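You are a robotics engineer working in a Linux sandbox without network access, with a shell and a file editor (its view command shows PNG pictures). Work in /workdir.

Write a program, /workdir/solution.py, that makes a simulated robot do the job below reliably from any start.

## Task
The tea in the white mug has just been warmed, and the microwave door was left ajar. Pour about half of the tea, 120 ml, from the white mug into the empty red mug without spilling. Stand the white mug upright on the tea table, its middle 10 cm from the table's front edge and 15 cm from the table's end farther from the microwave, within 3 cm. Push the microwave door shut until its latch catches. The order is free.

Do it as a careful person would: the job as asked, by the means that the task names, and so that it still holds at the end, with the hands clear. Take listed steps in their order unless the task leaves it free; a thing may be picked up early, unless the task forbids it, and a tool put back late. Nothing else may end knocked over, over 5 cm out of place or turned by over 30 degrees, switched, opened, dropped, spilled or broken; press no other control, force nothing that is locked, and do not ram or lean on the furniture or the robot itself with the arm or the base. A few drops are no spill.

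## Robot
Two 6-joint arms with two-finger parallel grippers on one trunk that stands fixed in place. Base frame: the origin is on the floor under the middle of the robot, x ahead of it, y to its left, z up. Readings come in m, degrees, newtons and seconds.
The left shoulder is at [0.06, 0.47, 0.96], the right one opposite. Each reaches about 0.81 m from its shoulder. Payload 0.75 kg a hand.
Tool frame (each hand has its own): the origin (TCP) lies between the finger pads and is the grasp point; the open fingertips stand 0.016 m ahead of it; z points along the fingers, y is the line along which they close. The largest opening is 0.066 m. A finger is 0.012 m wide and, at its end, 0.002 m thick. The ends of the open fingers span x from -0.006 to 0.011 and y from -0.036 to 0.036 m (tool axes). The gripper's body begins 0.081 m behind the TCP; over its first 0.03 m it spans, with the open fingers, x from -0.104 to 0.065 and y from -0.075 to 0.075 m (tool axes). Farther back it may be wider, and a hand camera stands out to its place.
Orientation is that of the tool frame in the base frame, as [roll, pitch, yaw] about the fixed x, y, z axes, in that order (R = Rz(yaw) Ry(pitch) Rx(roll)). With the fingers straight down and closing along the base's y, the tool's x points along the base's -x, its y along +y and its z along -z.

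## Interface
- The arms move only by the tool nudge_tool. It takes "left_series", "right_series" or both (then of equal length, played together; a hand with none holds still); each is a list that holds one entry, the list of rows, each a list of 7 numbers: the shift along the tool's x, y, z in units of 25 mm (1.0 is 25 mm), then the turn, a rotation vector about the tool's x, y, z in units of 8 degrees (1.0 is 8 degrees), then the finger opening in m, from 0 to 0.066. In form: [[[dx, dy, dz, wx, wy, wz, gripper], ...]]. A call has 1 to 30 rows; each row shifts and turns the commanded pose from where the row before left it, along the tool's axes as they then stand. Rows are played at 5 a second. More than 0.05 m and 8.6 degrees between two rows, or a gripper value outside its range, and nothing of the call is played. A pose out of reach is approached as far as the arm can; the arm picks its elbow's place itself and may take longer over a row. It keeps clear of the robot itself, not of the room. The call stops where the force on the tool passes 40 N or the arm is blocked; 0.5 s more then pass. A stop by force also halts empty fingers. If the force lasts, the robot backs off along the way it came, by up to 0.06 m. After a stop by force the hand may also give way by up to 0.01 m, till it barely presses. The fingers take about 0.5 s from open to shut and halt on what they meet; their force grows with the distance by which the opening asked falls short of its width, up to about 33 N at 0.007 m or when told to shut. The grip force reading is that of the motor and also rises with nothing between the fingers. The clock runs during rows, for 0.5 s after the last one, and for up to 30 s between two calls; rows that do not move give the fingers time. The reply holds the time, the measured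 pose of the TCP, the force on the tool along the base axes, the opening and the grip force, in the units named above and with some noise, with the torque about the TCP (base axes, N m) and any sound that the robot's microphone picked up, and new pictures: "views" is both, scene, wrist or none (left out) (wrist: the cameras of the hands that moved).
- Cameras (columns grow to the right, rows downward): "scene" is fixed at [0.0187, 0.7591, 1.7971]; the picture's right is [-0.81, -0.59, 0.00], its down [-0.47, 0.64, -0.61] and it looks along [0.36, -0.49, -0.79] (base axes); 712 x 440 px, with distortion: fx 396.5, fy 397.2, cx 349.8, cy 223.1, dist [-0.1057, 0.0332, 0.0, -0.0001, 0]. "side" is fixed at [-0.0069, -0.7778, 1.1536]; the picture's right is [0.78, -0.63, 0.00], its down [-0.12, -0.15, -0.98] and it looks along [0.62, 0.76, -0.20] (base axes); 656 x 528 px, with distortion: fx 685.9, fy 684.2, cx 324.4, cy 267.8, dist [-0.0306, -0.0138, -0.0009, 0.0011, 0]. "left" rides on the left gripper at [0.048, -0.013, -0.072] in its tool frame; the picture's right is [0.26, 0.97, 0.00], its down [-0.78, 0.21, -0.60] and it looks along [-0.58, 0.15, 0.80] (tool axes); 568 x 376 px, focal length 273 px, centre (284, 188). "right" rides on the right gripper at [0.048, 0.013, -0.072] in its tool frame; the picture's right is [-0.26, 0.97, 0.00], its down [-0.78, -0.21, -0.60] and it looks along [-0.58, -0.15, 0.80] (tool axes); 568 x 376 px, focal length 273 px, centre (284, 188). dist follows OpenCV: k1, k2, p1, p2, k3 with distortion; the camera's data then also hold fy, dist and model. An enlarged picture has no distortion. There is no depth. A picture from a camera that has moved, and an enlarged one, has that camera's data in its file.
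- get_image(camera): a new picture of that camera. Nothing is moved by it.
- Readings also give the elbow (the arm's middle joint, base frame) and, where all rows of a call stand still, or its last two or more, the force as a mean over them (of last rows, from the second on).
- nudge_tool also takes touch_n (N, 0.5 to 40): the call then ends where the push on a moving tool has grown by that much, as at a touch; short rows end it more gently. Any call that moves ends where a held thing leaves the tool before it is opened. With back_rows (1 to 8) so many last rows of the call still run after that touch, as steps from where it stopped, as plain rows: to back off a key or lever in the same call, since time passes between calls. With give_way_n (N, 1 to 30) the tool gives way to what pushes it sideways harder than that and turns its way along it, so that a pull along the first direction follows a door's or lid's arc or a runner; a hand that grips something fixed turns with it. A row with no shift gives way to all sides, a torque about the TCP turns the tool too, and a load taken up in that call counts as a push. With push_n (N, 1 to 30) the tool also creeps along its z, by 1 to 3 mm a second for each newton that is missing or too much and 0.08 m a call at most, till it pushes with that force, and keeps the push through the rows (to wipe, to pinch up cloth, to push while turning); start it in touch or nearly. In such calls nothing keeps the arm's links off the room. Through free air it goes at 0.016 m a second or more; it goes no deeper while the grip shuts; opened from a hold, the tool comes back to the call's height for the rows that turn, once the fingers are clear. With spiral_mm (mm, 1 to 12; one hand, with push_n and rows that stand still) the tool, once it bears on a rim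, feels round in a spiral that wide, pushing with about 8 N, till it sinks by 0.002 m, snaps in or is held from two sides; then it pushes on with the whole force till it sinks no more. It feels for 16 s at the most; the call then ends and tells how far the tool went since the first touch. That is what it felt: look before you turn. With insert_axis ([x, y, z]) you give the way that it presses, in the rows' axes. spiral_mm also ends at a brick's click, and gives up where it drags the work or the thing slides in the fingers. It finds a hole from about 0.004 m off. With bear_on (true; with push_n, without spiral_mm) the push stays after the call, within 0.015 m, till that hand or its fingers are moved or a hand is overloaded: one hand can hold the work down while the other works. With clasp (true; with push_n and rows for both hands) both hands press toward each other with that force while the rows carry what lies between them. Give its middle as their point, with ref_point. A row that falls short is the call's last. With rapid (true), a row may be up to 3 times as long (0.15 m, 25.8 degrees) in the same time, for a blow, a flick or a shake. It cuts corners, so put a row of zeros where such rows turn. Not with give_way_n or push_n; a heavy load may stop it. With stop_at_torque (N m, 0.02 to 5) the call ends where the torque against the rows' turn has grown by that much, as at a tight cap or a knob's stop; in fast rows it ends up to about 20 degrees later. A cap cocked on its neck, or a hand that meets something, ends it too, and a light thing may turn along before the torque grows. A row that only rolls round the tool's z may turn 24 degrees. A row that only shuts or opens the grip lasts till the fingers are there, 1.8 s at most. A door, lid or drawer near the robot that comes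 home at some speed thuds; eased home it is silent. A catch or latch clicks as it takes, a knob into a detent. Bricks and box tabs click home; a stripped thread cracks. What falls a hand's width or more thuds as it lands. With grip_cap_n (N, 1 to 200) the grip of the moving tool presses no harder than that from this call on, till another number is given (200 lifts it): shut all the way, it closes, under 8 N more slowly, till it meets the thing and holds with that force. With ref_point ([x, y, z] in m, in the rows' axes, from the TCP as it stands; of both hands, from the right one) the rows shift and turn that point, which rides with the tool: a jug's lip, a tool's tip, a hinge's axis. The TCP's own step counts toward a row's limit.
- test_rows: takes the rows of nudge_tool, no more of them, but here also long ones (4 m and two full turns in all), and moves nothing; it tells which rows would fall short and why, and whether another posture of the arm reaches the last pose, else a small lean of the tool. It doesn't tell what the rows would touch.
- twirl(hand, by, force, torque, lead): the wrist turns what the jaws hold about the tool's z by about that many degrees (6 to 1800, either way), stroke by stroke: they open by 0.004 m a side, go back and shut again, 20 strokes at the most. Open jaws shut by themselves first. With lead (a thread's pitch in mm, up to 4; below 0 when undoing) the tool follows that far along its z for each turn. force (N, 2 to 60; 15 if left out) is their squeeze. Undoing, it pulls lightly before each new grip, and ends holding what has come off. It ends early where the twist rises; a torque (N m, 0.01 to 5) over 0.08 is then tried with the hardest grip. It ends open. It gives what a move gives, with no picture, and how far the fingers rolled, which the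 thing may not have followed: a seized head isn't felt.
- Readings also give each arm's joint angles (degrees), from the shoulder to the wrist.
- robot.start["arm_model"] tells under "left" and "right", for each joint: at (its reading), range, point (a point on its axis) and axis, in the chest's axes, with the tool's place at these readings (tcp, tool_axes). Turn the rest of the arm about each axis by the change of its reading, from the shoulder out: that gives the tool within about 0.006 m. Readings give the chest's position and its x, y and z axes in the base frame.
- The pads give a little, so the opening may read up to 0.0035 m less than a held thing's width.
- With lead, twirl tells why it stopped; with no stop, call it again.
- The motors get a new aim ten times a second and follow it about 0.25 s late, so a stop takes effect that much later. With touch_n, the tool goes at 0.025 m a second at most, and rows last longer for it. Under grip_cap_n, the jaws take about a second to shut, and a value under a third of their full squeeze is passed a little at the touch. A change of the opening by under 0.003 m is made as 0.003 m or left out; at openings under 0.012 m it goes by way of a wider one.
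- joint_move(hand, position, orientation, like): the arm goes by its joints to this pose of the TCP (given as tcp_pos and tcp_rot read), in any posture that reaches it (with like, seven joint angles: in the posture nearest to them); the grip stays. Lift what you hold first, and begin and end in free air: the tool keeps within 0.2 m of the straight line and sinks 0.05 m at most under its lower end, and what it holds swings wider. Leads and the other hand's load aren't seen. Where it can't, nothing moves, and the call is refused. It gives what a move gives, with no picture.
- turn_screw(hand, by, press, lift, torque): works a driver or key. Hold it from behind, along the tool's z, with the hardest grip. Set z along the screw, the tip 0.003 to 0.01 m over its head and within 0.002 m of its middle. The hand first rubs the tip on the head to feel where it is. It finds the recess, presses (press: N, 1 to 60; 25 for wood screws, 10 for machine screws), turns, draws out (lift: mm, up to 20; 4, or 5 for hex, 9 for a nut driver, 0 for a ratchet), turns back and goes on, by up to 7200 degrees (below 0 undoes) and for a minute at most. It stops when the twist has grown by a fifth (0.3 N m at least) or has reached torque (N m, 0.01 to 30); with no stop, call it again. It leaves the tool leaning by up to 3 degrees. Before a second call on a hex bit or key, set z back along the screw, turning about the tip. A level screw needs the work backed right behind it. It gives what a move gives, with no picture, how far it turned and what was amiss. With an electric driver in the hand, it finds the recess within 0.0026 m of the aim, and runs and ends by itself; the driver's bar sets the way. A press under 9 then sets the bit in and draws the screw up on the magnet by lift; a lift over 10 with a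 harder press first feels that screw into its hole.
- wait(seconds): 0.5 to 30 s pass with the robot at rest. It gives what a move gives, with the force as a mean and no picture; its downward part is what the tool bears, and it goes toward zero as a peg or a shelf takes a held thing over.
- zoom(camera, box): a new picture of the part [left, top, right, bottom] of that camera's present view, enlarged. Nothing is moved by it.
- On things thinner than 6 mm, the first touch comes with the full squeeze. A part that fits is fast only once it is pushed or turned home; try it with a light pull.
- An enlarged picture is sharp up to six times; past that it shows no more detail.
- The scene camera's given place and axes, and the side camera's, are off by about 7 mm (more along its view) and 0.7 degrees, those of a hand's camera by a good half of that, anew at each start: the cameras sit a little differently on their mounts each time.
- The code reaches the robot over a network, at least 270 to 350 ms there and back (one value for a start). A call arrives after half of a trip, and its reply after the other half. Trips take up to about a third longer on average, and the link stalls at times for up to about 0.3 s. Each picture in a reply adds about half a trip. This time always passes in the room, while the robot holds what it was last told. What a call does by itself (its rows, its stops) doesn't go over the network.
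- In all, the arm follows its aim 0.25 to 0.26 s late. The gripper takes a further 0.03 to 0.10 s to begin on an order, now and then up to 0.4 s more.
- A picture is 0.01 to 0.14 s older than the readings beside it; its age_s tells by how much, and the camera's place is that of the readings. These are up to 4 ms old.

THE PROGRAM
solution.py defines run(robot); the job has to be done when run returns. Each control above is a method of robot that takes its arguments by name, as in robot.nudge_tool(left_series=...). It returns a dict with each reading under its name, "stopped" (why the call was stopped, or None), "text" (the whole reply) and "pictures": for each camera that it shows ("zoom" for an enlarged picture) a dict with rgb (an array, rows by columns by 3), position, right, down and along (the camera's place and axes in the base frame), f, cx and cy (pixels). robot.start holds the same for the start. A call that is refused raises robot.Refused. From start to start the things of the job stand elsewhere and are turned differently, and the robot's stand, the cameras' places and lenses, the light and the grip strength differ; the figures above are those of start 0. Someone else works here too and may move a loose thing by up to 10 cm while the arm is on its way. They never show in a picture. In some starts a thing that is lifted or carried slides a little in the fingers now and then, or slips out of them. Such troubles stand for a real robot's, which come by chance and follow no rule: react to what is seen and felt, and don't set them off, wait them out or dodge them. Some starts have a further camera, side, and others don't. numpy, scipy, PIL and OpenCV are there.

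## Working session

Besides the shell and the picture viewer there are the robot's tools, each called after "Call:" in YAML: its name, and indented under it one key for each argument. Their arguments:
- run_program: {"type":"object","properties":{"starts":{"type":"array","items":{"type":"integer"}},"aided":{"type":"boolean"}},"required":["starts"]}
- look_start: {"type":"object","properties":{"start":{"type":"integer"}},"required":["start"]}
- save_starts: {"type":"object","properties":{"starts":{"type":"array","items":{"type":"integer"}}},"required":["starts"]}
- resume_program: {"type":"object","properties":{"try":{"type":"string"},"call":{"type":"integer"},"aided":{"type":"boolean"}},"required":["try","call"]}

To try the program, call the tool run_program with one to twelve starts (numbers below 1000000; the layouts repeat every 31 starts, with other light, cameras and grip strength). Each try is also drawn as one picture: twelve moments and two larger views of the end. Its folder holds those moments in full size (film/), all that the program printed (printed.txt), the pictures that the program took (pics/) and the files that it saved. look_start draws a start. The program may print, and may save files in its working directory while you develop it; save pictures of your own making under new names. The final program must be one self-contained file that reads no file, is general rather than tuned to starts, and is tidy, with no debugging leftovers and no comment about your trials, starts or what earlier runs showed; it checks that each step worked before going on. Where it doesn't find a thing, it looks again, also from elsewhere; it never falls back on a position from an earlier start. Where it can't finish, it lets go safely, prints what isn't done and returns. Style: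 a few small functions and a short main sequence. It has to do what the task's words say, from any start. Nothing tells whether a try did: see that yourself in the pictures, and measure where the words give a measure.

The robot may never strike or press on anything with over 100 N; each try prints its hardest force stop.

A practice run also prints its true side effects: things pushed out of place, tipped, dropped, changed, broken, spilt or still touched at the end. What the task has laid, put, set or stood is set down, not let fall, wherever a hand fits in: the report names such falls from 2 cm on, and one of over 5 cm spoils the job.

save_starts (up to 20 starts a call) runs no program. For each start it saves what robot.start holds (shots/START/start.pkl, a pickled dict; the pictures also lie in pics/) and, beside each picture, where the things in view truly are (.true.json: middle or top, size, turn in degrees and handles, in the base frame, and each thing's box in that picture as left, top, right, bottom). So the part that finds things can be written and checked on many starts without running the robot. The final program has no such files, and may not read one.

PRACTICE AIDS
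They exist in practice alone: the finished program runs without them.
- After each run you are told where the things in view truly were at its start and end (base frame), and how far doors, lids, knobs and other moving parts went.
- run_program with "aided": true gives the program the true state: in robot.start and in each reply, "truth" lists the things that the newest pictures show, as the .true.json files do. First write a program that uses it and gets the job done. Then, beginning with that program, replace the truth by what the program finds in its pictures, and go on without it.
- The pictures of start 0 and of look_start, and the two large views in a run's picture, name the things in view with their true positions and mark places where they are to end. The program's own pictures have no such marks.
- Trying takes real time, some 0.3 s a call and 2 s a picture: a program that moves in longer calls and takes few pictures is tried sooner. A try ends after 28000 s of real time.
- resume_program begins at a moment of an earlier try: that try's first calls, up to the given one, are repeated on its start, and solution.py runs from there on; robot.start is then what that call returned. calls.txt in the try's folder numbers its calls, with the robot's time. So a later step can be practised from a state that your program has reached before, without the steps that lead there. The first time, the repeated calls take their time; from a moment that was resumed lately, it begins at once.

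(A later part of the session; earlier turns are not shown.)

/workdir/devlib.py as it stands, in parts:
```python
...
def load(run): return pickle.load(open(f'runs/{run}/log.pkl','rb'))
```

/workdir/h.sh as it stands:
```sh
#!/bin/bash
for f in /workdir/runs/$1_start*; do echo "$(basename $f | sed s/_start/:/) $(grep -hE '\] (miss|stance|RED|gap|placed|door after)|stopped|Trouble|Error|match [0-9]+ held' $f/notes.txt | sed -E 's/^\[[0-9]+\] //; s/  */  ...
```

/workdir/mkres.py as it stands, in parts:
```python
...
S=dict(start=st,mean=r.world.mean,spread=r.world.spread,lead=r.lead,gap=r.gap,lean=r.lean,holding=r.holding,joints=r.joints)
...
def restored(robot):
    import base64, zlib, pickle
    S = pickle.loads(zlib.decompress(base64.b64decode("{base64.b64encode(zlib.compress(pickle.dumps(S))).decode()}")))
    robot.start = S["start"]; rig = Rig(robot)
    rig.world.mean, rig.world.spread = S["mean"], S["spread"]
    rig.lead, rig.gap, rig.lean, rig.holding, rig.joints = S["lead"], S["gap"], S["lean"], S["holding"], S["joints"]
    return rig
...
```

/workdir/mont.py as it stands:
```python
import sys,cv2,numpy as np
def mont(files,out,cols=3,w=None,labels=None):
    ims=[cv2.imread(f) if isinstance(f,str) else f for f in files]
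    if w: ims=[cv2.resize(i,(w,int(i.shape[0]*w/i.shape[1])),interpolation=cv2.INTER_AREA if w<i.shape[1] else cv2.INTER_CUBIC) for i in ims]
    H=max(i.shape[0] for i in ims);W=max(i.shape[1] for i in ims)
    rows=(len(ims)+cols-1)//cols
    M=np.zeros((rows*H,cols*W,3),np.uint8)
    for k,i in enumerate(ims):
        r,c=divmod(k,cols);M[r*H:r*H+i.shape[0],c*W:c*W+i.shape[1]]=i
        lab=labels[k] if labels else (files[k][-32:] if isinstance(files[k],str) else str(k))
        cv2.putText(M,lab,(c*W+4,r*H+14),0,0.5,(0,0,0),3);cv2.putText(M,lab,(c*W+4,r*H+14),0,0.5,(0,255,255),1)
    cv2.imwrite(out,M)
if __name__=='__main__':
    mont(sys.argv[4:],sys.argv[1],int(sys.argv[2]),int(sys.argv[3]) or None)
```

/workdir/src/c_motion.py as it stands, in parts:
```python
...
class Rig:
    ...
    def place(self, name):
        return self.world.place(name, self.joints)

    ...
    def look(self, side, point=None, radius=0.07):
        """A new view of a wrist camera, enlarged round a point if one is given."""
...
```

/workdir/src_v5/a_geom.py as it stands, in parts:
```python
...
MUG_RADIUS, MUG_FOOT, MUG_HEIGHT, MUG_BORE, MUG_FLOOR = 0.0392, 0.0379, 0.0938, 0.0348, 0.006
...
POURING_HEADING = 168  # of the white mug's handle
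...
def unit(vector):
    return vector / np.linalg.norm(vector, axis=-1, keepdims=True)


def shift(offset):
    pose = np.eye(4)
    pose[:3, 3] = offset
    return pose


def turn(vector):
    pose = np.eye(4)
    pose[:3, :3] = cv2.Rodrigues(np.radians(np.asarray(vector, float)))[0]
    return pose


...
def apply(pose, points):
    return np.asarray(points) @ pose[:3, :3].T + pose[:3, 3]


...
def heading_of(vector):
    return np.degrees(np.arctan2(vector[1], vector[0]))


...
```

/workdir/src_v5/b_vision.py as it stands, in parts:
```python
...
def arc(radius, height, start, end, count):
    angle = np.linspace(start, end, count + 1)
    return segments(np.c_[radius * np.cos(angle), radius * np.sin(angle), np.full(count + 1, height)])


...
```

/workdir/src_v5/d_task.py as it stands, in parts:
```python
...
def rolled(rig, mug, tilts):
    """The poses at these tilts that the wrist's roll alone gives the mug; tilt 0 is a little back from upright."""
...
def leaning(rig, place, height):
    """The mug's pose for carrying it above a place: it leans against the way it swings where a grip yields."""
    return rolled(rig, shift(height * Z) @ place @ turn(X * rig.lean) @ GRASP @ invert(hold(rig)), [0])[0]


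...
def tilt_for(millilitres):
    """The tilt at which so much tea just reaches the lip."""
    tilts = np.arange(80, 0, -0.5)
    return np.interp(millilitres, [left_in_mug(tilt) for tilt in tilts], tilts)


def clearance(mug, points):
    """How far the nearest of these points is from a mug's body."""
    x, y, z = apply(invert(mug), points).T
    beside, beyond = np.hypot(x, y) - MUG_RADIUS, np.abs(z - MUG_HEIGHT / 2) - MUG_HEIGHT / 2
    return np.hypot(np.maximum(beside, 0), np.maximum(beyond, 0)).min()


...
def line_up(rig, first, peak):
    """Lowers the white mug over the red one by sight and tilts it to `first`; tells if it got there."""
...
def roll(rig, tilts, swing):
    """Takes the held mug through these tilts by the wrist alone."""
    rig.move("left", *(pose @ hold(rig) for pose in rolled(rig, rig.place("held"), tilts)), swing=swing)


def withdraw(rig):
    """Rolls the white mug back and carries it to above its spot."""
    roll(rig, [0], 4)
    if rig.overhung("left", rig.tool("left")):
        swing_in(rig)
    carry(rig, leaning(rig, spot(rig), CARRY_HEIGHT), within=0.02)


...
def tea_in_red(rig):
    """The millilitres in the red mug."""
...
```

View /workdir/v/e1.jpg

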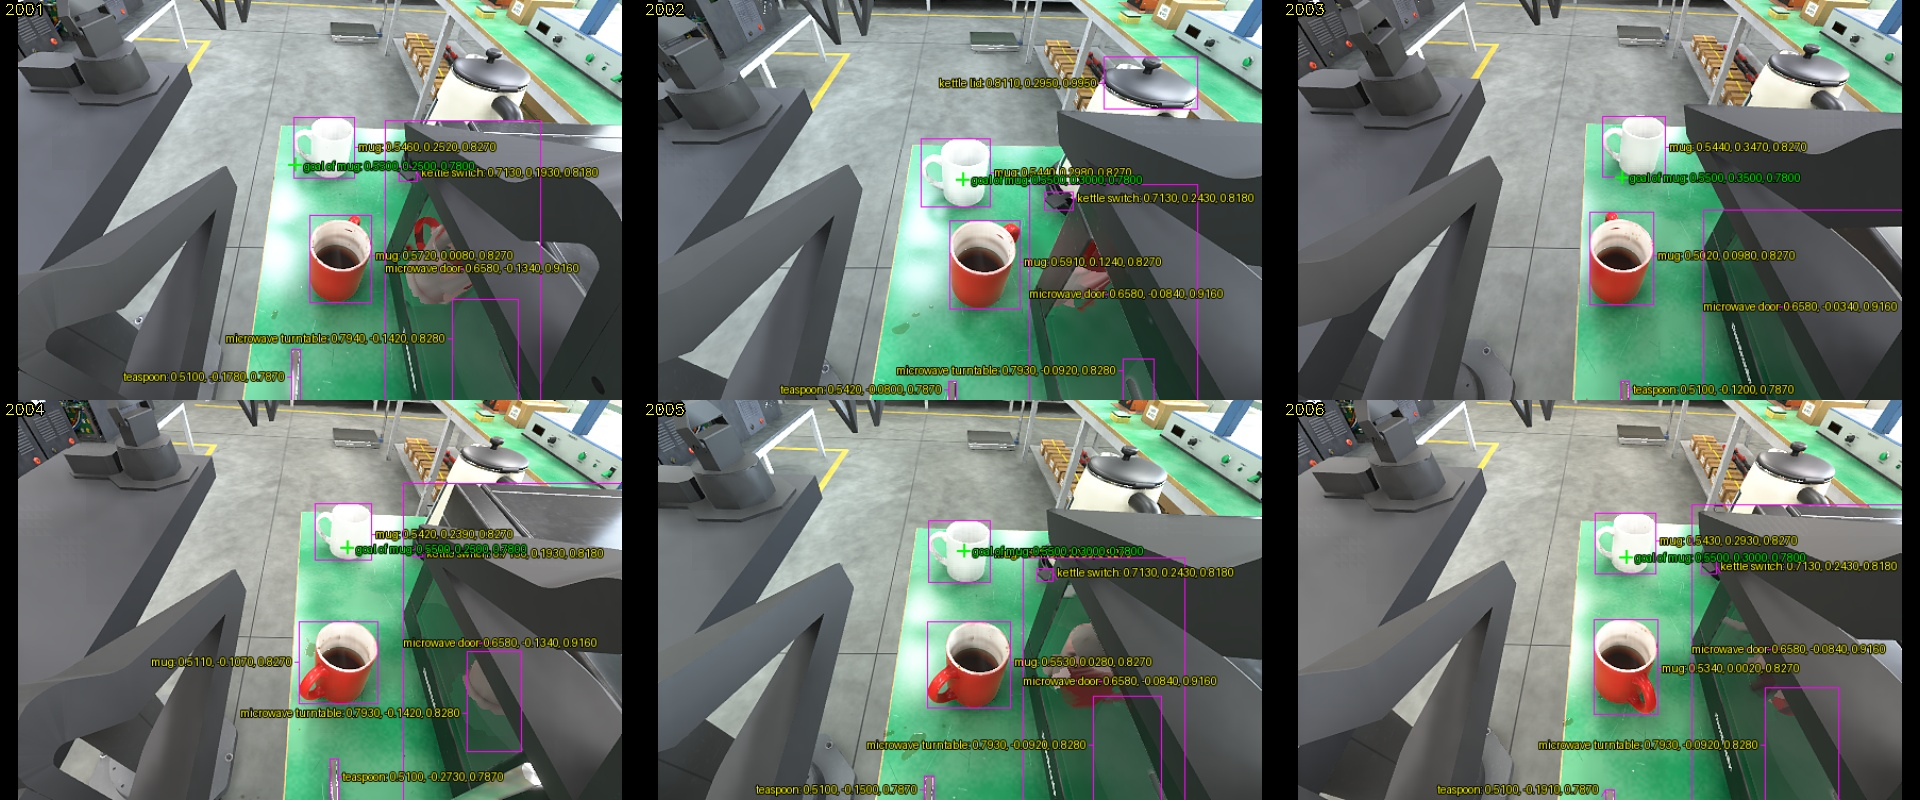

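View /workdir/v/e2.jpg

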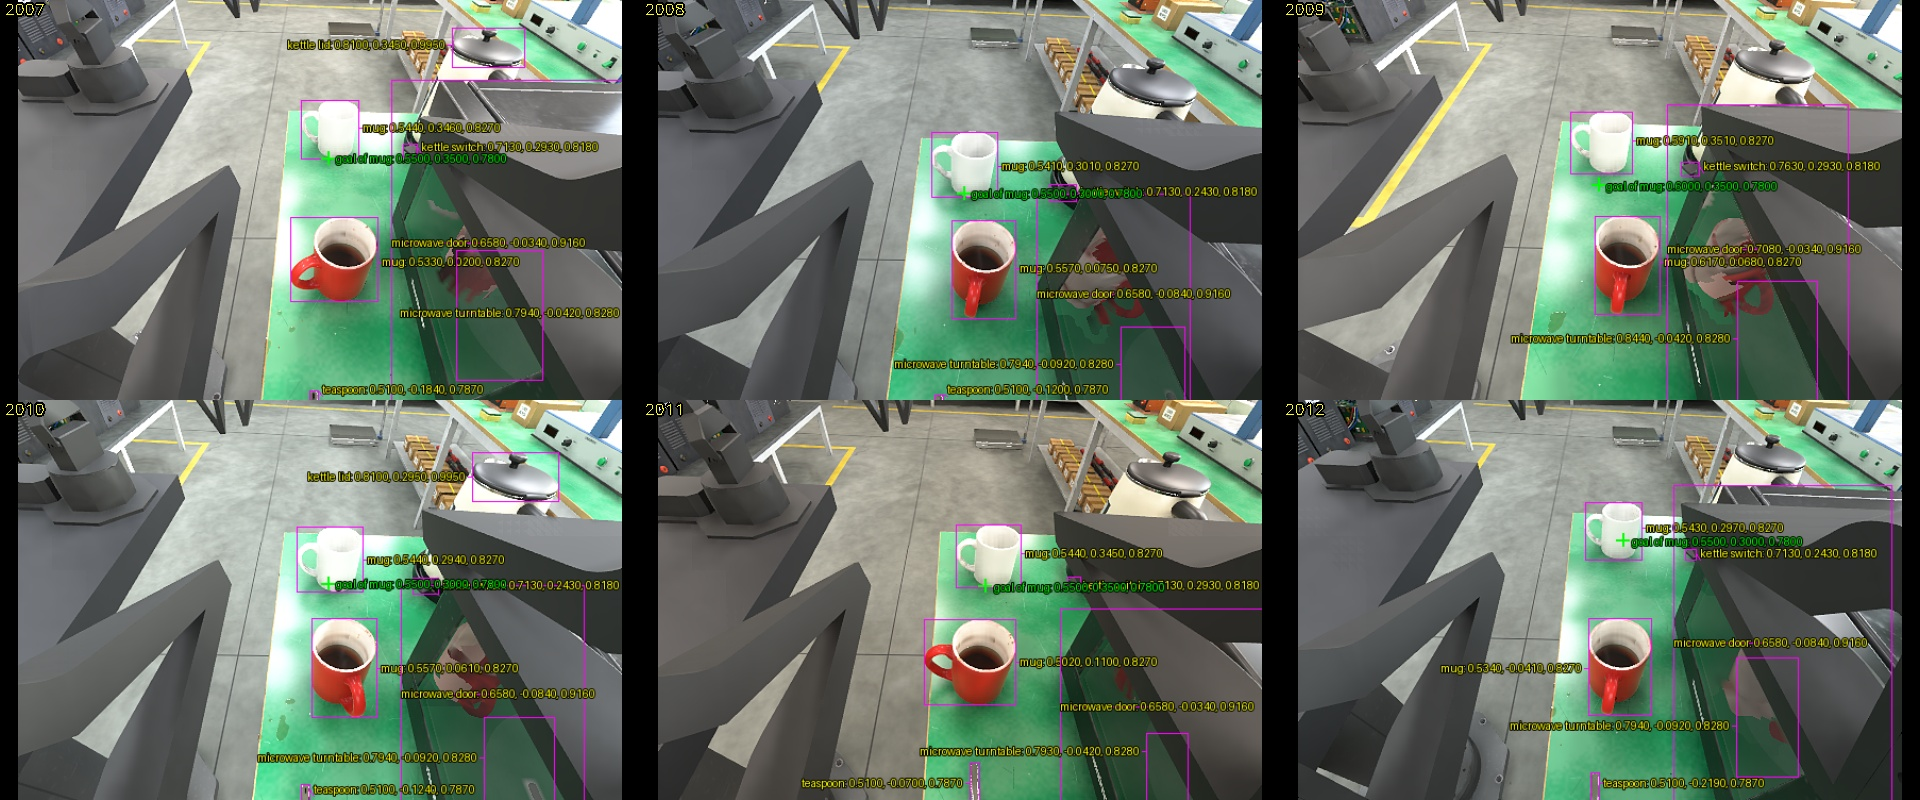

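```bash
cd /workdir && ls runs/044_start2010/film runs/044_start2010/pics | tr '\n' ' '; python - <<'E'
import glob,cv2,numpy as np
from mont import mont
ims=[];l=[]
for s in (2002,2004,2009,2010):
    d=f'runs/044_start{s}'
    f=sorted(glob.glob(d+'/pics/*_right.png'))[-1]
    a=cv2.imread(f); ims.append(a[130:376,130:400]); l.append(f'{s} before')
for s in (2002,2004,2009,2010):
    d=f'runs/044_start{s}'
    b=cv2.imread(d+'/film.png')[600:,640:]; b=cv2.resize(b[:,18:622],(568,376)); ims.append(b[130:376,130:400]); l.append(f'{s} end')
mont(ims,'v/m.jpg',4,440,l)
E
```

```text
runs/044_start2010/film: 00_0s.png 01_13s.png 02_27s.png 03_38s.png 04_50s.png 05_63s.png 06_80s.png 07_93s.png 08_107s.png 09_123s.png 10_139s.png 11_151s.png  runs/044_start2010/pics: 000_left.json 000_left.png 000_right.json 000_right.png 000_scene.json 000_scene.png 000_side.json 000_side.png 002_left.json 002_left.png 005_left.json 005_left.png 007_right.json 007_right.png 028_right.json 028_right.png 031_right.json 031_right.png 033_right.json 033_right.png 035_left.json 035_left.png 038_zoom.json 038_zoom.png 046_left.json 046_left.png 048_left.json 048_left.png 050_left.json 050_left.png 071_zoom.json 071_zoom.png 073_zoom.json 073_zoom.png 076_zoom.json 076_zoom.png 082_zoom.json 082_zoom.png 086_zoom.json 086_zoom.png 106_left.json 106_left.png 
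```

View /workdir/v/m.jpg

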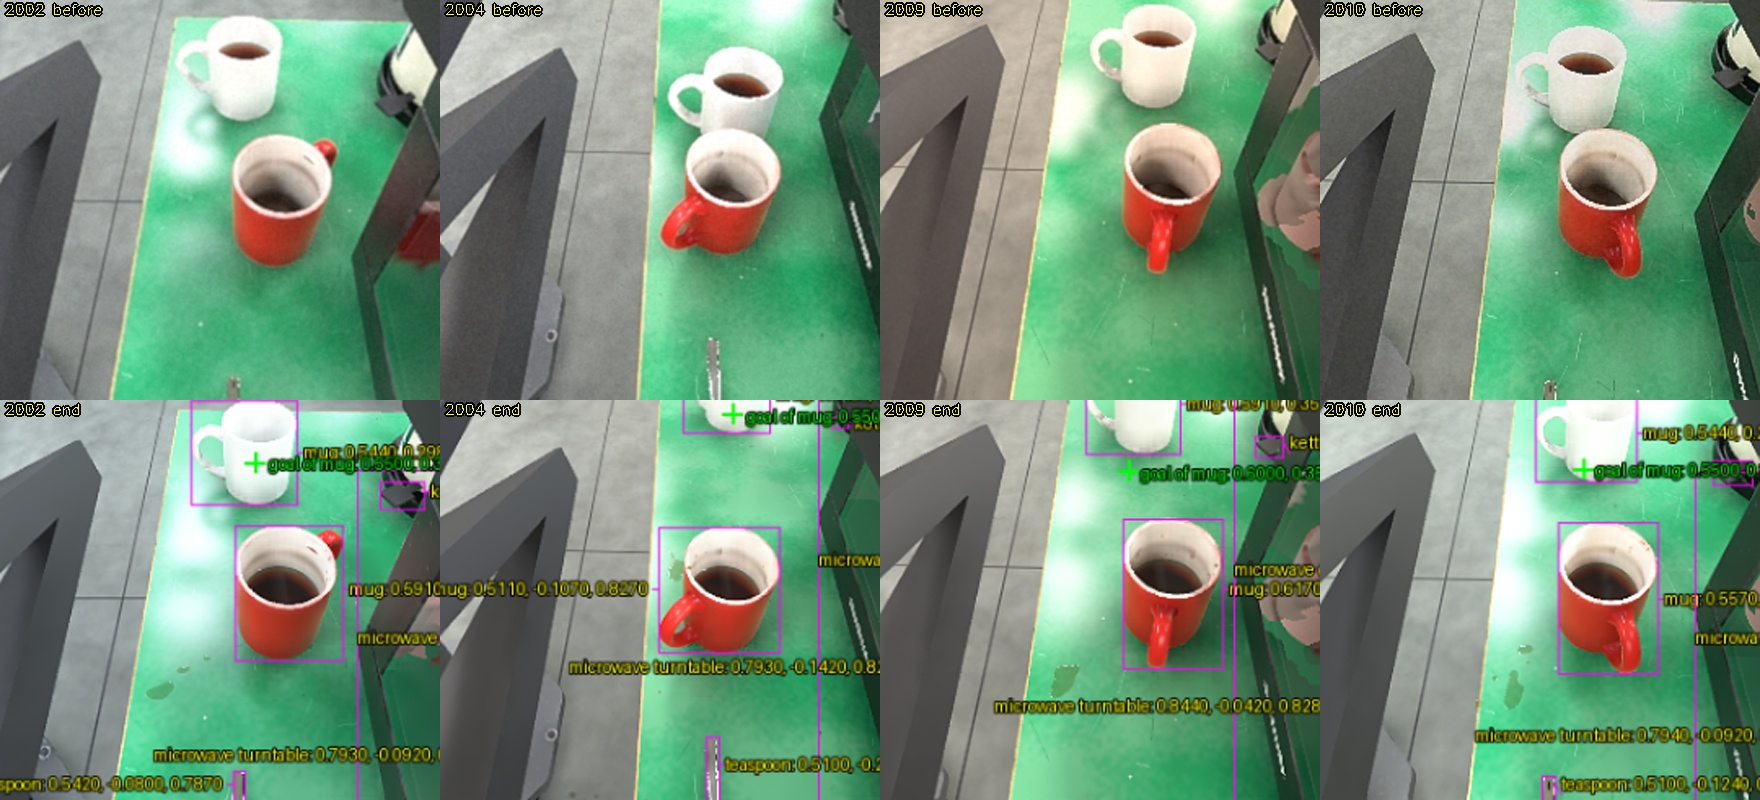

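```bash
cd /workdir && grep -n "np.full(.*peak\|OVERTILT\b.*=" src_v*/*.py x*.py | cut -c1-220 | head -20; cat src/z_dev.py | head -80; cat mkres.py; cat mk.sh; python - <<'E'
import numpy as np, solution as S
class R: pass
r=R(); r.holding=True; r.lean=20
held=S.turn(S.Z*168)
S.hold=lambda rig: S.GRASP
st=S.leaning(r,S.turn(S.Z*168),0)
for t in (0,30,40,50,60,66):
    m=S.rolled(r,st,[t])[0]
    low=S.unit(m[2,:3]*[-1,-1,0])
    lip=S.apply(m,S.MUG_BORE*low+S.MUG_HEIGHT*S.Z); foot=S.apply(m,S.MUG_RADIUS*low)
    print(t,'dir',round(S.heading_of(m[:3,2])),'lip',lip.round(3),'foot-lip',(foot-lip).round(3))
print([ (v,round(float(S.tilt_for(v)),1)) for v in (203,150,100,83,70,60)])
E
```

```text
src_v2/d_task.py:274:        tilts = np.r_[np.arange(peak, first, -3)[::-1], np.full(8, peak), np.arange(peak - 6, first, -6)]
src_v3/a_geom.py:21:OVERTILT = 5  # tea stands a little over the lip, and a short stroke ends before all of that has run out
src_v3/d_task.py:289:        roll(rig, np.r_[np.arange(peak, first, -3)[::-1], np.full(8, peak), np.arange(peak - 6, first, -6)], 8)
src_v4/a_geom.py:35:OVERTILT = 5  # tea stands a little over the lip, and a short stroke ends before all of that has run out
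src_v4/d_task.py:295:        roll(rig, np.r_[np.arange(peak, first, -3)[::-1], np.full(7, peak), np.arange(peak - 6, first, -6)], 8)
src_v5/a_geom.py:37:OVERTILT = 5  # tea stands a little over the lip, and a short stroke ends before all of that has run out
src_v5/d_task.py:329:        roll(rig, np.r_[np.arange(peak, first, -3)[::-1], np.full(7, peak), np.arange(peak - 6, first, -6)], 8)
x10.py:8:    roll(rig, np.r_[np.arange(peak, first, -3)[::-1], np.full(8, peak), np.arange(peak - 6, first, -6)], 8)


# ---------------- development wrapper
import pickle, time, traceback
np.set_printoptions(precision=4, suppress=True, linewidth=200)
LOG, NOTES, COUNT = [], [], [0]
class Logged:
    def __init__(s, robot): s.r, s.start, s.Refused = robot, robot.start, robot.Refused
    def __getattr__(s, name):
        def call(**kw):
            out = getattr(s.r, name)(**kw); LOG.append((name, kw, out)); return out
        return call
def say(*a): NOTES.append(f"[{len(LOG)}] " + " ".join(f"{x:.4g}" if isinstance(x, float) else str(x) for x in a))
def note(kind, *a):
    if kind == "text": say(*a)
    elif kind == "move":
        side, goal, rig = a; t = rig.tool(side)
        say("  mv", side[0], "t", rig.reply["time"], goal[:3, 3].round(3), "err", ((t - goal)[:3, 3] * 1000).round(1), rotation_of(t @ invert(goal)).round(1), "q", rig.joints[side].round(), "F", rig.reply[side + "_force"], rig.reply[side + "_finger_gap"], rig.reply["stopped"] or "")
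    elif kind == "match":
        name, view, in_view, on_edges, w, state = a
        lab = f"{COUNT[0]} {name} {in_view:.2f} {on_edges:.2f}"
        say("match", lab, numbers_of(w.place(name, view.joints, state)) if name in SLOTS else state[SLOTS[view.side + " camera"]], state[SLOTS["held"]] if name == "held" else "")
        im = (cv2.cvtColor(view.lab, cv2.COLOR_Lab2RGB)[:, :, ::-1] * 255).clip(0, 255).astype(np.uint8)
        im = cv2.resize(im, None, fx=2, fy=2); m = cv2.resize(view.covered, None, fx=2, fy=2) > 0; im[m] = (im[m] * 0.8 + [40, 0, 0]).clip(0, 255)
        for u in view.lay(w.outlines[name], w.relative(view, name, state))[1]:
            if np.abs(u).max() < 3000: cv2.circle(im, tuple(np.round(u * 2 + .5).astype(int)), 2, (255, 0, 255), -1)
        cv2.putText(im, lab, (10, 740), 0, 1.2, (0, 0, 0), 7); cv2.putText(im, lab, (10, 740), 0, 1.2, (255, 255, 255), 2)
        cv2.imwrite(f"ov{COUNT[0]:03d}.jpg", im); COUNT[0] += 1
    elif kind == "level":
        name, view, level, step, heights, tone = a
        say("level", COUNT[0], name, level * 1000, "step", float(step))
        im = (cv2.cvtColor(view.lab, cv2.COLOR_Lab2RGB)[:, :, ::-1] * 255).clip(0, 255).astype(np.uint8); im = cv2.resize(im, None, fx=2, fy=2)
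        t = cv2.resize((np.nan_to_num(tone[::-1], nan=-30) * 2 + 60).clip(0, 255).astype(np.uint8), (96, 752)); im[:, :96] = t[..., None]
        v = int(752 * (heights[-1] - level) / (heights[-1] - heights[0])); cv2.line(im, (80, v), (120, v), (255, 0, 255), 2)
        cv2.putText(im, f"{COUNT[0]} {name} {level*1000:.1f}", (110, 740), 0, 1.2, (255, 255, 255), 2)
        cv2.imwrite(f"ov{COUNT[0]:03d}.jpg", im); COUNT[0] += 1
_run = run
def run(robot):
    try: _run(Logged(robot))
    except Exception:
        say(traceback.format_exc()); print(traceback.format_exc()[-200:])
    finally:
        open("notes.txt", "w").write("\n".join(NOTES) + "\n"); pickle.dump((robot.start, LOG), open("log.pkl", "wb"))
# mkres.py run call body.py -> xr.py : rebuilds the rig's state at that call of an earlier try
import sys, pickle, base64, zlib, numpy as np
from replay import Fake, Done
run, call, body = sys.argv[1], int(sys.argv[2]), open(sys.argv[3]).read()
g={'note':lambda *a:None,'say':print,'traceback':__import__('traceback')}; exec(open(f'runs/{run}/solution.py').read().split('# ---------------- development')[0],g)
keep=[]; R=g['Rig']; oi=R.__init__
def init(s,r): oi(s,r); keep.append(s)
R.__init__=init; f=Fake(run,call)
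try: g['run'](f)
except Done: pass
r=keep[0]; st=dict(f.start); st['pictures']={k:dict(v,rgb=np.zeros_like(v['rgb'])) for k,v in st['pictures'].items() if k in('left','right')}
S=dict(start=st,mean=r.world.mean,spread=r.world.spread,lead=r.lead,gap=r.gap,lean=r.lean,holding=r.holding,joints=r.joints)
open('xr.py','w').write(f'''
def restored(robot):
    import base64, zlib, pickle
    S = pickle.loads(zlib.decompress(base64.b64decode("{base64.b64encode(zlib.compress(pickle.dumps(S))).decode()}")))
    robot.start = S["start"]; rig = Rig(robot)
    rig.world.mean, rig.world.spread = S["mean"], S["spread"]
    rig.lead, rig.gap, rig.lean, rig.holding, rig.joints = S["lead"], S["gap"], S["lean"], S["holding"], S["joints"]
    return rig
'''+body); print('at',f.i)
#!/bin/bash
cd /workdir; cat src/a_geom.py src/b_vision.py src/c_motion.py src/d_task.py $1 src/z_dev.py > solution.py; python -c "import ast;ast.parse(open('solution.py').read())"
0 dir 110 lip [-0.017  0.059  0.089] foot-lip [ 0.009 -0.026 -0.09 ]
30 dir 48 lip [0.04  0.058 0.048] foot-lip [-0.029 -0.032 -0.083]
40 dir 38 lip [0.045 0.056 0.025] foot-lip [-0.045 -0.035 -0.075]
50 dir 34 lip [0.043 0.054 0.003] foot-lip [-0.057 -0.039 -0.064]
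60 dir 32 lip [ 0.036  0.053 -0.017] foot-lip [-0.067 -0.042 -0.051]
66 dir 31 lip [ 0.03   0.052 -0.028] foot-lip [-0.072 -0.044 -0.042]
[(203, 44.7), (150, 54.4), (100, 62.8), (83, 66.0), (70, 68.5), (60, 70.7)]
```

```bash
cd /workdir && ./mk.sh && cat replay.py | head -40 && grep -n "DEV" src/d_task.py | cut -c1-200
```

```text
from devlib import *
import sys,os
class Done(Exception): pass
class Fake:
    class Refused(Exception): pass
    def __init__(s,run,upto=999): s.start,s.log=load(run); s.i=0; s.upto=upto
    def __getattr__(s,name):
        def call(**kw):
            if s.i>=min(len(s.log),s.upto) or s.log[s.i][0]!=name: raise Done
            s.i+=1; return s.log[s.i-1][2]
        return call
def replay(run,note,upto=999,src=None):
    g={'note':note,'say':print}; exec(open(src or f'runs/{run}/solution.py').read().split('# ---------------- development')[0],g); f=Fake(run,upto); g['F']=f; note.g=g
    try: g['run'](f)
    except Done: pass
    return g
if __name__=='__main__':
  for run in sys.argv[3:]:
    side=sys.argv[1]; print(run)
    def note(kind,*a):
        if kind=='match' and (a[1].side==side):
            name,view,iv,oe,w,st=a; S=note.g['SLOTS']; print(note.g['F'].i,name,f'{iv:.2f} {oe:.2f}',st[S[side]].round(1),np.sqrt(np.diag(w.spread))[S[side]].round(1),(st[S[side+' camera']]*[1e3,1e3,1e3,1,1,1]).round(1),(st[S['table']][[0,1,5]]*[1e3,1e3,1]).round(1),'q',view.joints[side].round())
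    replay(run,note,int(sys.argv[2]))
48:        note("text", "  push", opening, rig.tool("right")[:3, 3], rig.reply["right_force"], rig.heard)  # DEV
65:        note("text", "door after", angle, clicked)  # DEV
107:    note("text", "slide", heading_of(handle), rim, rig.place("red")[:3, 3], place)  # DEV
115:        note("text", "gap", rig.reply["right_finger_gap"], rig.reply["right_grip_force"])  # DEV
119:    note("text", "slid", rig.place("red")[:3, 3] - place)  # DEV
176:    note("text", "gap", rig.reply["left_finger_gap"], rig.reply["left_grip_force"])  # DEV
294:        note("text", "miss", apply(over_red(rig, peak, peak, 0.012) - poured, MUG_HEIGHT * Z) * 1000)  # DEV
328:        note("text", "POUR", tea, first, peak, tilt_of(rig.place("held")))  # DEV
340:        note("text", "RED", tea)  # DEV
384:        note("text", "  down", height, rig.place("held")[2, 3], rig.reply["left_force"])  # DEV
419:        note("text", "placed", misses.mean(0))  # DEV
448:        say(traceback.format_exc())  # DEV
```

Call:
run_program:
  starts: [2009,2010]

```text
start 2009: the program ran to its end; ended at 178 s after 94 calls; force stops 0; side effects: none; picture: runs/045_start2009/film.png
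truly, at the start (base frame, m): mug middle [0.6, 0.262, 0.827], turned -180.0 degrees; mug middle [0.617, 0.068, 0.827], turned -100.0 degrees; tea table top [0.61, 0.05, 0.78], turned 90.0 degrees; microwave door middle [0.652, -0.029, 0.916], turned to 20.0 degrees (shut 0.0, open 100.0); teaspoon middle [0.56, -0.137, 0.787], turned -90.0 degrees
truly, at the end (base frame, m): mug middle [0.593, 0.349, 0.827], turned -177.0 degrees; mug middle [0.617, 0.068, 0.827], turned -100.0 degrees; tea table top [0.61, 0.05, 0.78], turned 90.0 degrees; microwave door middle [0.708, -0.034, 0.916], turned to -0.0 degrees (shut 0.0, open 100.0); microwave power dial middle [0.681, -0.253, 0.967], turned to 180.0 degrees (shut 0.0, open 180.0); mug middle [0.85, -0.032, 1.087], turned 90.0 degrees; microwave timer dial middle [0.681, -0.253, 0.874], turned to 0.0 degrees (shut 0.0, open 300.0); teaspoon middle [0.56, -0.137, 0.787], turned -90.0 degrees; microwave turntable middle [0.844, -0.042, 0.828], turned to 0.0 degrees (shut 0.0, open 90.0); sponge middle [0.661, -0.324, 0.796]; kettle switch middle [0.763, 0.293, 0.818], turned to 0.0 degrees (shut 0.0, open 14.0)
truly, parts that move: microwave door turns from 0 (shut) to 100 (open) degrees: 20 at the start, -0 to 20 on the way, -0 at the end; kettle switch turns from 0 (shut) to 14 (open) degrees: 0 at the start, 0 to 0 on the way, 0 at the end; kettle lid turns from 0 (shut) to 82 (open) degrees: -0 at the start, -0 to -0 on the way, -0 at the end; microwave power dial turns from 0 (shut) to 180 (open) degrees: 180 at the start, 180 to 180 on the way, 180 at the end; microwave timer dial turns from 0 (shut) to 300 (open) degrees: 0 at the start, 0 to 0 on the way, 0 at the end; microwave turntable turns from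 0 (shut) to 90 (open) degrees: 0 at the start, 0 to 0 on the way, 0 at the end

start 2010: the program ran to its end; ended at 150 s after 83 calls; force stops 0; side effects: none; picture: runs/045_start2010/film.png
truly, at the start (base frame, m): mug middle [0.524, 0.22, 0.827], turned -180.0 degrees; mug middle [0.557, 0.061, 0.827], turned -76.0 degrees; tea table top [0.56, 0.0, 0.78], turned 90.0 degrees; microwave door middle [0.602, -0.079, 0.916], turned to 20.0 degrees (shut 0.0, open 100.0); teaspoon middle [0.51, -0.124, 0.787], turned -90.0 degrees; microwave power dial middle [0.631, -0.303, 0.967], turned to 180.0 degrees (shut 0.0, open 180.0)
truly, at the end (base frame, m): mug middle [0.541, 0.298, 0.827], turned -178.0 degrees; mug middle [0.557, 0.061, 0.827], turned -76.0 degrees; tea table top [0.56, 0.0, 0.78], turned 90.0 degrees; microwave door middle [0.658, -0.084, 0.916], turned to -0.0 degrees (shut 0.0, open 100.0); mug middle [0.8, -0.082, 1.087], turned 90.0 degrees; microwave power dial middle [0.631, -0.303, 0.967], turned to 180.0 degrees (shut 0.0, open 180.0); teaspoon middle [0.51, -0.124, 0.787], turned -90.0 degrees; microwave timer dial middle [0.631, -0.303, 0.874], turned to 0.0 degrees (shut 0.0, open 300.0); microwave turntable middle [0.794, -0.092, 0.828], turned to 0.0 degrees (shut 0.0, open 90.0); kettle switch middle [0.713, 0.243, 0.818], turned to 0.0 degrees (shut 0.0, open 14.0)
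truly, parts that move: microwave door turns from 0 (shut) to 100 (open) degrees: 20 at the start, -0 to 20 on the way, -0 at the end; microwave power dial turns from 0 (shut) to 180 (open) degrees: 180 at the start, 180 to 180 on the way, 180 at the end; kettle lid turns from 0 (shut) to 82 (open) degrees: -0 at the start, -0 to -0 on the way, -0 at the end; kettle switch turns from 0 (shut) to 14 (open) degrees: 0 at the start, 0 to 0 on the way, 0 at the end; microwave timer dial turns from 0 (shut) to 300 (open) degrees: 0 at the start, 0 to 0 on the way, 0 at the end; microwave turntable turns from 0 (shut) to 90 (open) degrees: 0 at the start, 0 to 0 on the way, 0 at the end
```

```bash
cd /workdir && ./h.sh 045 | cut -c1-200; for s in 2009 2010; do grep -nE "gap|miss|POUR|RED|match.*held" runs/045_start$s/notes.txt | cut -c1-130; done; python - <<'E'
import glob,cv2,numpy as np,pickle
from mont import mont
ims=[];l=[]
for s in (2009,2010):
    d=f'runs/045_start{s}'
    b=cv2.imread(d+'/film.png')[600:,640:]; b=cv2.resize(b[:,18:622],(568,376)); ims.append(b[130:376,130:400]); l.append(f'{s} end')
    st,L=pickle.load(open(d+'/log.pkl','rb'))
    for i,(n,kw,o) in enumerate(L):
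        if n=='nudge_tool' and 'left_series' in kw:
            r=np.array(kw['left_series'][0])
            if np.abs(r[:,5]).sum()>6 and np.abs(r[:,:3]).sum()<1: print(s,i+1,(r[:,5]*8).round(1))
mont(ims,'v/m.jpg',2,440,l)
E
```

```text
045:2009 door 1 True g0.0095 h0.77(-0,3) [-2 -12 -27] h0.79(0,2) [-1 -7 -11] h0.80(0,1) [-0 -1 1] RED 126 h0.86(0,2) placed [0.0039 0.0009]  
045:2010 door 0 True g0.0096 h0.77(0,3) [-0 -18 -22] h0.75(2,11) [2 -22 -8] h0.77(3,14) [-0 0 -1] RED 125 h0.84(4,12) placed [0.0019 -0.0031]  
45:[58] gap 0.0095 32.9
46:[63] match 20 held 1.00 0.77 [  0.5991   0.0447   0.9832 -16.5152  -9.3338 164.9539] [-0.0006 -0.0022  0.0001 -0.2678 -4.3954  
48:[63] miss [ -2.0782 -12.7175 -27.8092]
49:[65] match 22 held 1.00 0.79 [  0.5699   0.0412   0.9278 -23.2229  29.5223 176.7681] [-0.0006 -0.0045  0.0009  0.5857 -4.5188  
51:[65] miss [ -1.2849  -7.6776 -11.4461]
52:[67] match 24 held 1.00 0.80 [  0.5696   0.0346   0.9163 -23.0711  28.4783 175.6832] [-0.0006 -0.0058  0.002   0.6935 -3.9669  
54:[67] miss [-0.0381 -1.1854  1.4224]
55:[67] POUR 203.5 36.57 70.86 36.62
59:[73] RED 126.5
60:[77] match 28 held 1.00 0.86 [  0.6071   0.3428   0.8433 -16.9344  -8.8053 176.8764] [ 0.0009 -0.0013  0.0039  0.687  -3.6826  
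31:[49] gap 0.0096 29.8
32:[54] match 20 held 1.00 0.77 [  0.5322   0.0407   0.981  -16.6872  -9.4566 164.861 ] [-0.0019 -0.0042  0.0006  0.391  -4.8406  
34:[54] miss [ -0.5772 -18.7876 -22.6275]
35:[56] match 22 held 1.00 0.75 [   0.5027    0.0444    0.9237  -25.1135   30.1139 -173.5289] [-0.0014 -0.01    0.0021  2.8381 -5.
37:[56] miss [  2.1287 -22.2789  -8.6734]
38:[58] match 24 held 1.00 0.77 [   0.5074    0.0203    0.9199  -25.2664   27.5063 -172.2648] [-0.0024 -0.0063  0.0037  3.5786 -5.
40:[58] miss [-0.6147  0.6289 -1.499 ]
41:[58] POUR 202.6 36.78 71.04 37.33
44:[62] RED 125.6
45:[66] match 28 held 1.00 0.84 [   0.5592    0.3052    0.8421  -19.0335  -10.7246 -174.2993] [-0.0004 -0.004   0.0027  4.1715 -4.
2009 68 [-2.  -3.6 -3.5 -3.5 -3.5 -3.4 -3.4 -3.4 -3.4 -3.4 -3.4 -3.4  0.   0.
  0.   0.   0.   0.   0.   7.2  6.7  6.8  6.9  7. ]
2010 59 [-1.4 -3.8 -3.7 -3.6 -3.5 -3.5 -3.5 -3.5 -3.4 -3.4 -3.4 -3.4 -0.  -0.
 -0.  -0.  -0.  -0.  -0.   7.4  6.9  7.   7.1  7.3]
```

View /workdir/v/m.jpg

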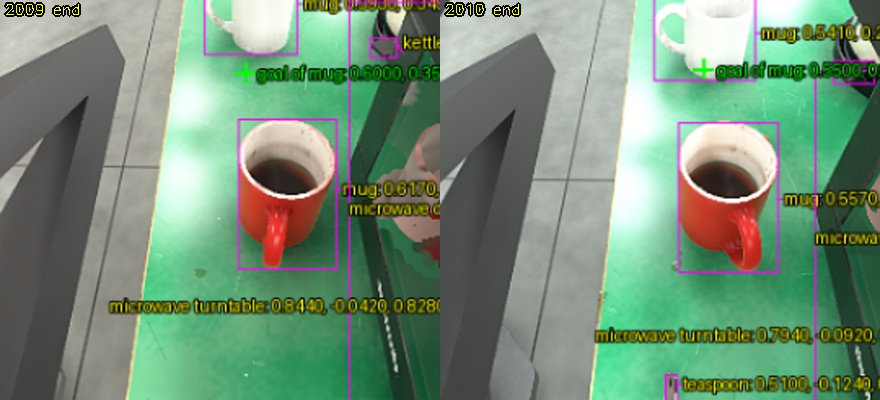

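```bash
cd /workdir && cat > xb.py <<'E'
OVERTILT, UP, HOLD, DOWN = 8, 6, 4, 6.5
def run(robot):
    rig = restored(robot)
    tea = 202.6
    first, peak = tilt_for(tea) - 8, tilt_for(tea - 120) + OVERTILT
    if line_up(rig, first, peak):
        roll(rig, np.r_[np.arange(peak, first, -UP)[::-1], np.full(HOLD, peak), np.arange(peak - DOWN, first, -DOWN)], 8.3)
        withdraw(rig)
        print("RED", tea_in_red(rig))
        rig.look("right", apply(rig.place("red"), [-0.04, -0.03, 0.03]), 0.12)
    else: print("no line up")
E
python mkres.py 045_start2010 52 xb.py && ./mk.sh xr.py
```

```text
at 52
```

Call:
resume_program:
  try: "045_start2010"
  call: 52

```text
start 2010: the program ran to its end; ended at 115 s after 12 calls; force stops 0; side effects: mug is still touched; picture: runs/046_start2010/film.png
truly, at the start (base frame, m): mug middle [0.524, 0.22, 0.827], turned -180.0 degrees; mug middle [0.557, 0.061, 0.827], turned -76.0 degrees; tea table top [0.56, 0.0, 0.78], turned 90.0 degrees; microwave door middle [0.602, -0.079, 0.916], turned to 20.0 degrees (shut 0.0, open 100.0); teaspoon middle [0.51, -0.124, 0.787], turned -90.0 degrees; microwave power dial middle [0.631, -0.303, 0.967], turned to 180.0 degrees (shut 0.0, open 180.0)
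truly, at the end (base frame, m): mug middle [0.532, 0.327, 0.955], turned -166.0 degrees; mug middle [0.557, 0.061, 0.827], turned -76.0 degrees; tea table top [0.56, 0.0, 0.78], turned 90.0 degrees; microwave door middle [0.658, -0.084, 0.916], turned to -0.0 degrees (shut 0.0, open 100.0); kettle switch middle [0.713, 0.243, 0.818], turned to 0.0 degrees (shut 0.0, open 14.0); mug middle [0.8, -0.082, 1.087], turned 90.0 degrees; microwave power dial middle [0.631, -0.303, 0.967], turned to 180.0 degrees (shut 0.0, open 180.0); kettle lid middle [0.81, 0.295, 0.995], turned to -0.0 degrees (shut 0.0, open 82.0); kettle middle [0.81, 0.267, 0.894], turned -90.0 degrees; teaspoon middle [0.51, -0.124, 0.787], turned -90.0 degrees; kettle base middle [0.81, 0.298, 0.791], turned -90.0 degrees; microwave timer dial middle [0.631, -0.303, 0.874], turned to 0.0 degrees (shut 0.0, open 300.0); microwave turntable middle [0.794, -0.092, 0.828], turned to 0.0 degrees (shut 0.0, open 90.0)
truly, parts that move: microwave door turns from 0 (shut) to 100 (open) degrees: 20 at the start, -0 to 20 on the way, -0 at the end; microwave power dial turns from 0 (shut) to 180 (open) degrees: 180 at the start, 180 to 180 on the way, 180 at the end; kettle lid turns from 0 (shut) to 82 (open) degrees: -0 at the start, -0 to -0 on the way, -0 at the end; kettle switch turns from 0 (shut) to 14 (open) degrees: 0 at the start, 0 to 0 on the way, 0 at the end; microwave timer dial turns from 0 (shut) to 300 (open) degrees: 0 at the start, 0 to 0 on the way, 0 at the end; microwave turntable turns from 0 (shut) to 90 (open) degrees: 0 at the start, 0 to 0 on the way, 0 at the end
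RED 124.6004655259109
```

```bash
cd /workdir && python - <<'E'
import glob
from mont import mont
mont(sorted(glob.glob('runs/046_start2010/pics/*zoom.png'))[-2:],'v/m.jpg',2,480)
E
```

```text
(no output)
```

View /workdir/v/m.jpg

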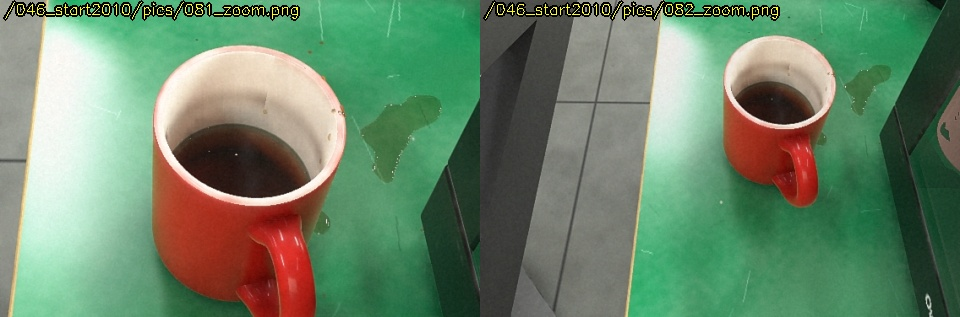

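```bash
cd /workdir && sed -i 's/^OVERTILT, UP, HOLD, DOWN = .*/OVERTILT, UP, HOLD, DOWN = 8, 3, 2, 6.5/' xb.py && python mkres.py 045_start2010 52 xb.py && ./mk.sh xr.py
```

```text
at 52
```

Call:
resume_program:
  try: "045_start2010"
  call: 52

```text
start 2010: the program ran to its end; ended at 114 s after 11 calls; force stops 0; side effects: mug is still touched; picture: runs/047_start2010/film.png
truly, at the start (base frame, m): mug middle [0.524, 0.22, 0.827], turned -180.0 degrees; mug middle [0.557, 0.061, 0.827], turned -76.0 degrees; tea table top [0.56, 0.0, 0.78], turned 90.0 degrees; microwave door middle [0.602, -0.079, 0.916], turned to 20.0 degrees (shut 0.0, open 100.0); teaspoon middle [0.51, -0.124, 0.787], turned -90.0 degrees; microwave power dial middle [0.631, -0.303, 0.967], turned to 180.0 degrees (shut 0.0, open 180.0)
truly, at the end (base frame, m): mug middle [0.534, 0.322, 0.957], turned -165.0 degrees; mug middle [0.557, 0.061, 0.827], turned -76.0 degrees; tea table top [0.56, 0.0, 0.78], turned 90.0 degrees; microwave door middle [0.658, -0.084, 0.916], turned to -0.0 degrees (shut 0.0, open 100.0); kettle switch middle [0.713, 0.243, 0.818], turned to 0.0 degrees (shut 0.0, open 14.0); mug middle [0.8, -0.082, 1.087], turned 90.0 degrees; microwave power dial middle [0.631, -0.303, 0.967], turned to 180.0 degrees (shut 0.0, open 180.0); kettle lid middle [0.81, 0.295, 0.995], turned to -0.0 degrees (shut 0.0, open 82.0); kettle middle [0.81, 0.267, 0.894], turned -90.0 degrees; teaspoon middle [0.51, -0.124, 0.787], turned -90.0 degrees; kettle base middle [0.81, 0.298, 0.791], turned -90.0 degrees; microwave timer dial middle [0.631, -0.303, 0.874], turned to 0.0 degrees (shut 0.0, open 300.0); microwave turntable middle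 [0.794, -0.092, 0.828], turned to 0.0 degrees (shut 0.0, open 90.0)
truly, parts that move: microwave door turns from 0 (shut) to 100 (open) degrees: 20 at the start, -0 to 20 on the way, -0 at the end; microwave power dial turns from 0 (shut) to 180 (open) degrees: 180 at the start, 180 to 180 on the way, 180 at the end; kettle switch turns from 0 (shut) to 14 (open) degrees: 0 at the start, 0 to 0 on the way, 0 at the end; kettle lid turns from 0 (shut) to 82 (open) degrees: -0 at the start, -0 to -0 on the way, -0 at the end; microwave timer dial turns from 0 (shut) to 300 (open) degrees: 0 at the start, 0 to 0 on the way, 0 at the end; microwave turntable turns from 0 (shut) to 90 (open) degrees: 0 at the start, 0 to 0 on the way, 0 at the end
RED 120.79587115870753
```

```bash
cd /workdir && cat > lz.py <<'E'
import glob,sys
from mont import mont
ds=[d for p in sys.argv[1:] for d in sorted(glob.glob(f'runs/{p}*'))]
mont([sorted(glob.glob(d+'/pics/*zoom.png'))[-1] for d in ds],'v/m.jpg',4,400,[d[5:] for d in ds])
E
python lz.py 046 047
```

```text
(no output)
```

View /workdir/v/m.jpg

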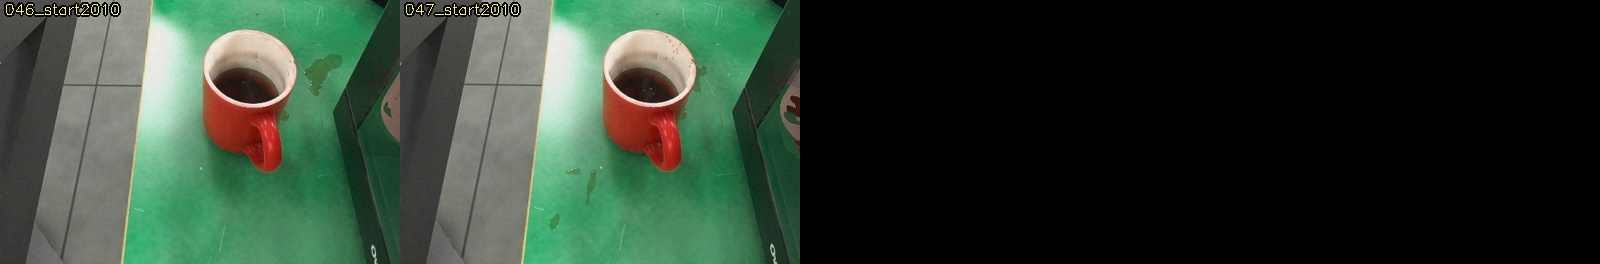

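```bash
cd /workdir && cat > xb.py <<'E'
BACK = 0.005
import inspect as _i
def over_red(rig, tilt, peak, gap):
    centre = apply(rig.place("red"), MUG_HEIGHT * Z)
    rings = ((MUG_RADIUS, 0), (0.062, -0.015), (0.072, -0.026))
    red = centre + np.concatenate([arc(radius, height, 0, 2 * np.pi, 36)[:, 0] for radius, height in rings])
    stance = leaning(rig, turn(Z * POURING_HEADING), 0)
    wanted, flowing, *others = rolled(rig, stance, [tilt, peak - 4, *np.linspace(0, peak, 9)])
    lip = apply(flowing, MUG_BORE * unit(flowing[2, :3] * [-1, -1, 0]) + MUG_HEIGHT * Z)
    offset = centre - lip - BACK * unit(flowing[:3, 2] * [1, 1, 0])
    while min(clearance(mug, red - offset) for mug in others) < gap:
        offset = offset + 0.001 * Z
    return shift(offset) @ wanted
def run(robot):
    rig = restored(robot)
    tea = 202.6 + np.random.default_rng().normal() * 2
    first, peak = tilt_for(tea) - 8, tilt_for(tea - 120) + OVERTILT
    if line_up(rig, first, peak):
        rising = np.r_[first + np.array([5, 11, 17]), np.arange(peak, first + 18, -2.7)[::-1]]
        roll(rig, np.r_[rising, np.full(7, peak), np.arange(peak - 6, first, -6)], 8.3)
        withdraw(rig)
        print("RED", tea, tea_in_red(rig))
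        rig.look("right", apply(rig.place("red"), [-0.03, -0.03, 0.03]), 0.12)
    else: print("no line up")
E
python mkres.py 045_start2010 52 xb.py && ./mk.sh xr.py
```

```text
at 52
```

Call:
resume_program:
  try: "045_start2010"
  call: 52

```text
start 2010: the program ran to its end; ended at 115 s after 11 calls; force stops 0; side effects: mug is still touched; picture: runs/048_start2010/film.png
truly, at the start (base frame, m): mug middle [0.524, 0.22, 0.827], turned -180.0 degrees; mug middle [0.557, 0.061, 0.827], turned -76.0 degrees; tea table top [0.56, 0.0, 0.78], turned 90.0 degrees; microwave door middle [0.602, -0.079, 0.916], turned to 20.0 degrees (shut 0.0, open 100.0); teaspoon middle [0.51, -0.124, 0.787], turned -90.0 degrees; microwave power dial middle [0.631, -0.303, 0.967], turned to 180.0 degrees (shut 0.0, open 180.0)
truly, at the end (base frame, m): mug middle [0.532, 0.322, 0.954], turned -165.0 degrees; mug middle [0.557, 0.061, 0.827], turned -76.0 degrees; tea table top [0.56, 0.0, 0.78], turned 90.0 degrees; microwave door middle [0.658, -0.084, 0.916], turned to -0.0 degrees (shut 0.0, open 100.0); kettle switch middle [0.713, 0.243, 0.818], turned to 0.0 degrees (shut 0.0, open 14.0); mug middle [0.8, -0.082, 1.087], turned 90.0 degrees; microwave power dial middle [0.631, -0.303, 0.967], turned to 180.0 degrees (shut 0.0, open 180.0); kettle lid middle [0.81, 0.295, 0.995], turned to -0.0 degrees (shut 0.0, open 82.0); kettle middle [0.81, 0.267, 0.894], turned -90.0 degrees; teaspoon middle [0.51, -0.124, 0.787], turned -90.0 degrees; kettle base middle [0.81, 0.298, 0.791], turned -90.0 degrees; microwave timer dial middle [0.631, -0.303, 0.874], turned to 0.0 degrees (shut 0.0, open 300.0); microwave turntable middle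 [0.794, -0.092, 0.828], turned to 0.0 degrees (shut 0.0, open 90.0)
truly, parts that move: microwave door turns from 0 (shut) to 100 (open) degrees: 20 at the start, -0 to 20 on the way, -0 at the end; microwave power dial turns from 0 (shut) to 180 (open) degrees: 180 at the start, 180 to 180 on the way, 180 at the end; kettle switch turns from 0 (shut) to 14 (open) degrees: 0 at the start, 0 to 0 on the way, 0 at the end; kettle lid turns from 0 (shut) to 82 (open) degrees: -0 at the start, -0 to -0 on the way, -0 at the end; microwave timer dial turns from 0 (shut) to 300 (open) degrees: 0 at the start, 0 to 0 on the way, 0 at the end; microwave turntable turns from 0 (shut) to 90 (open) degrees: 0 at the start, 0 to 0 on the way, 0 at the end
RED 202.92637678246277 122.69816834230922
```

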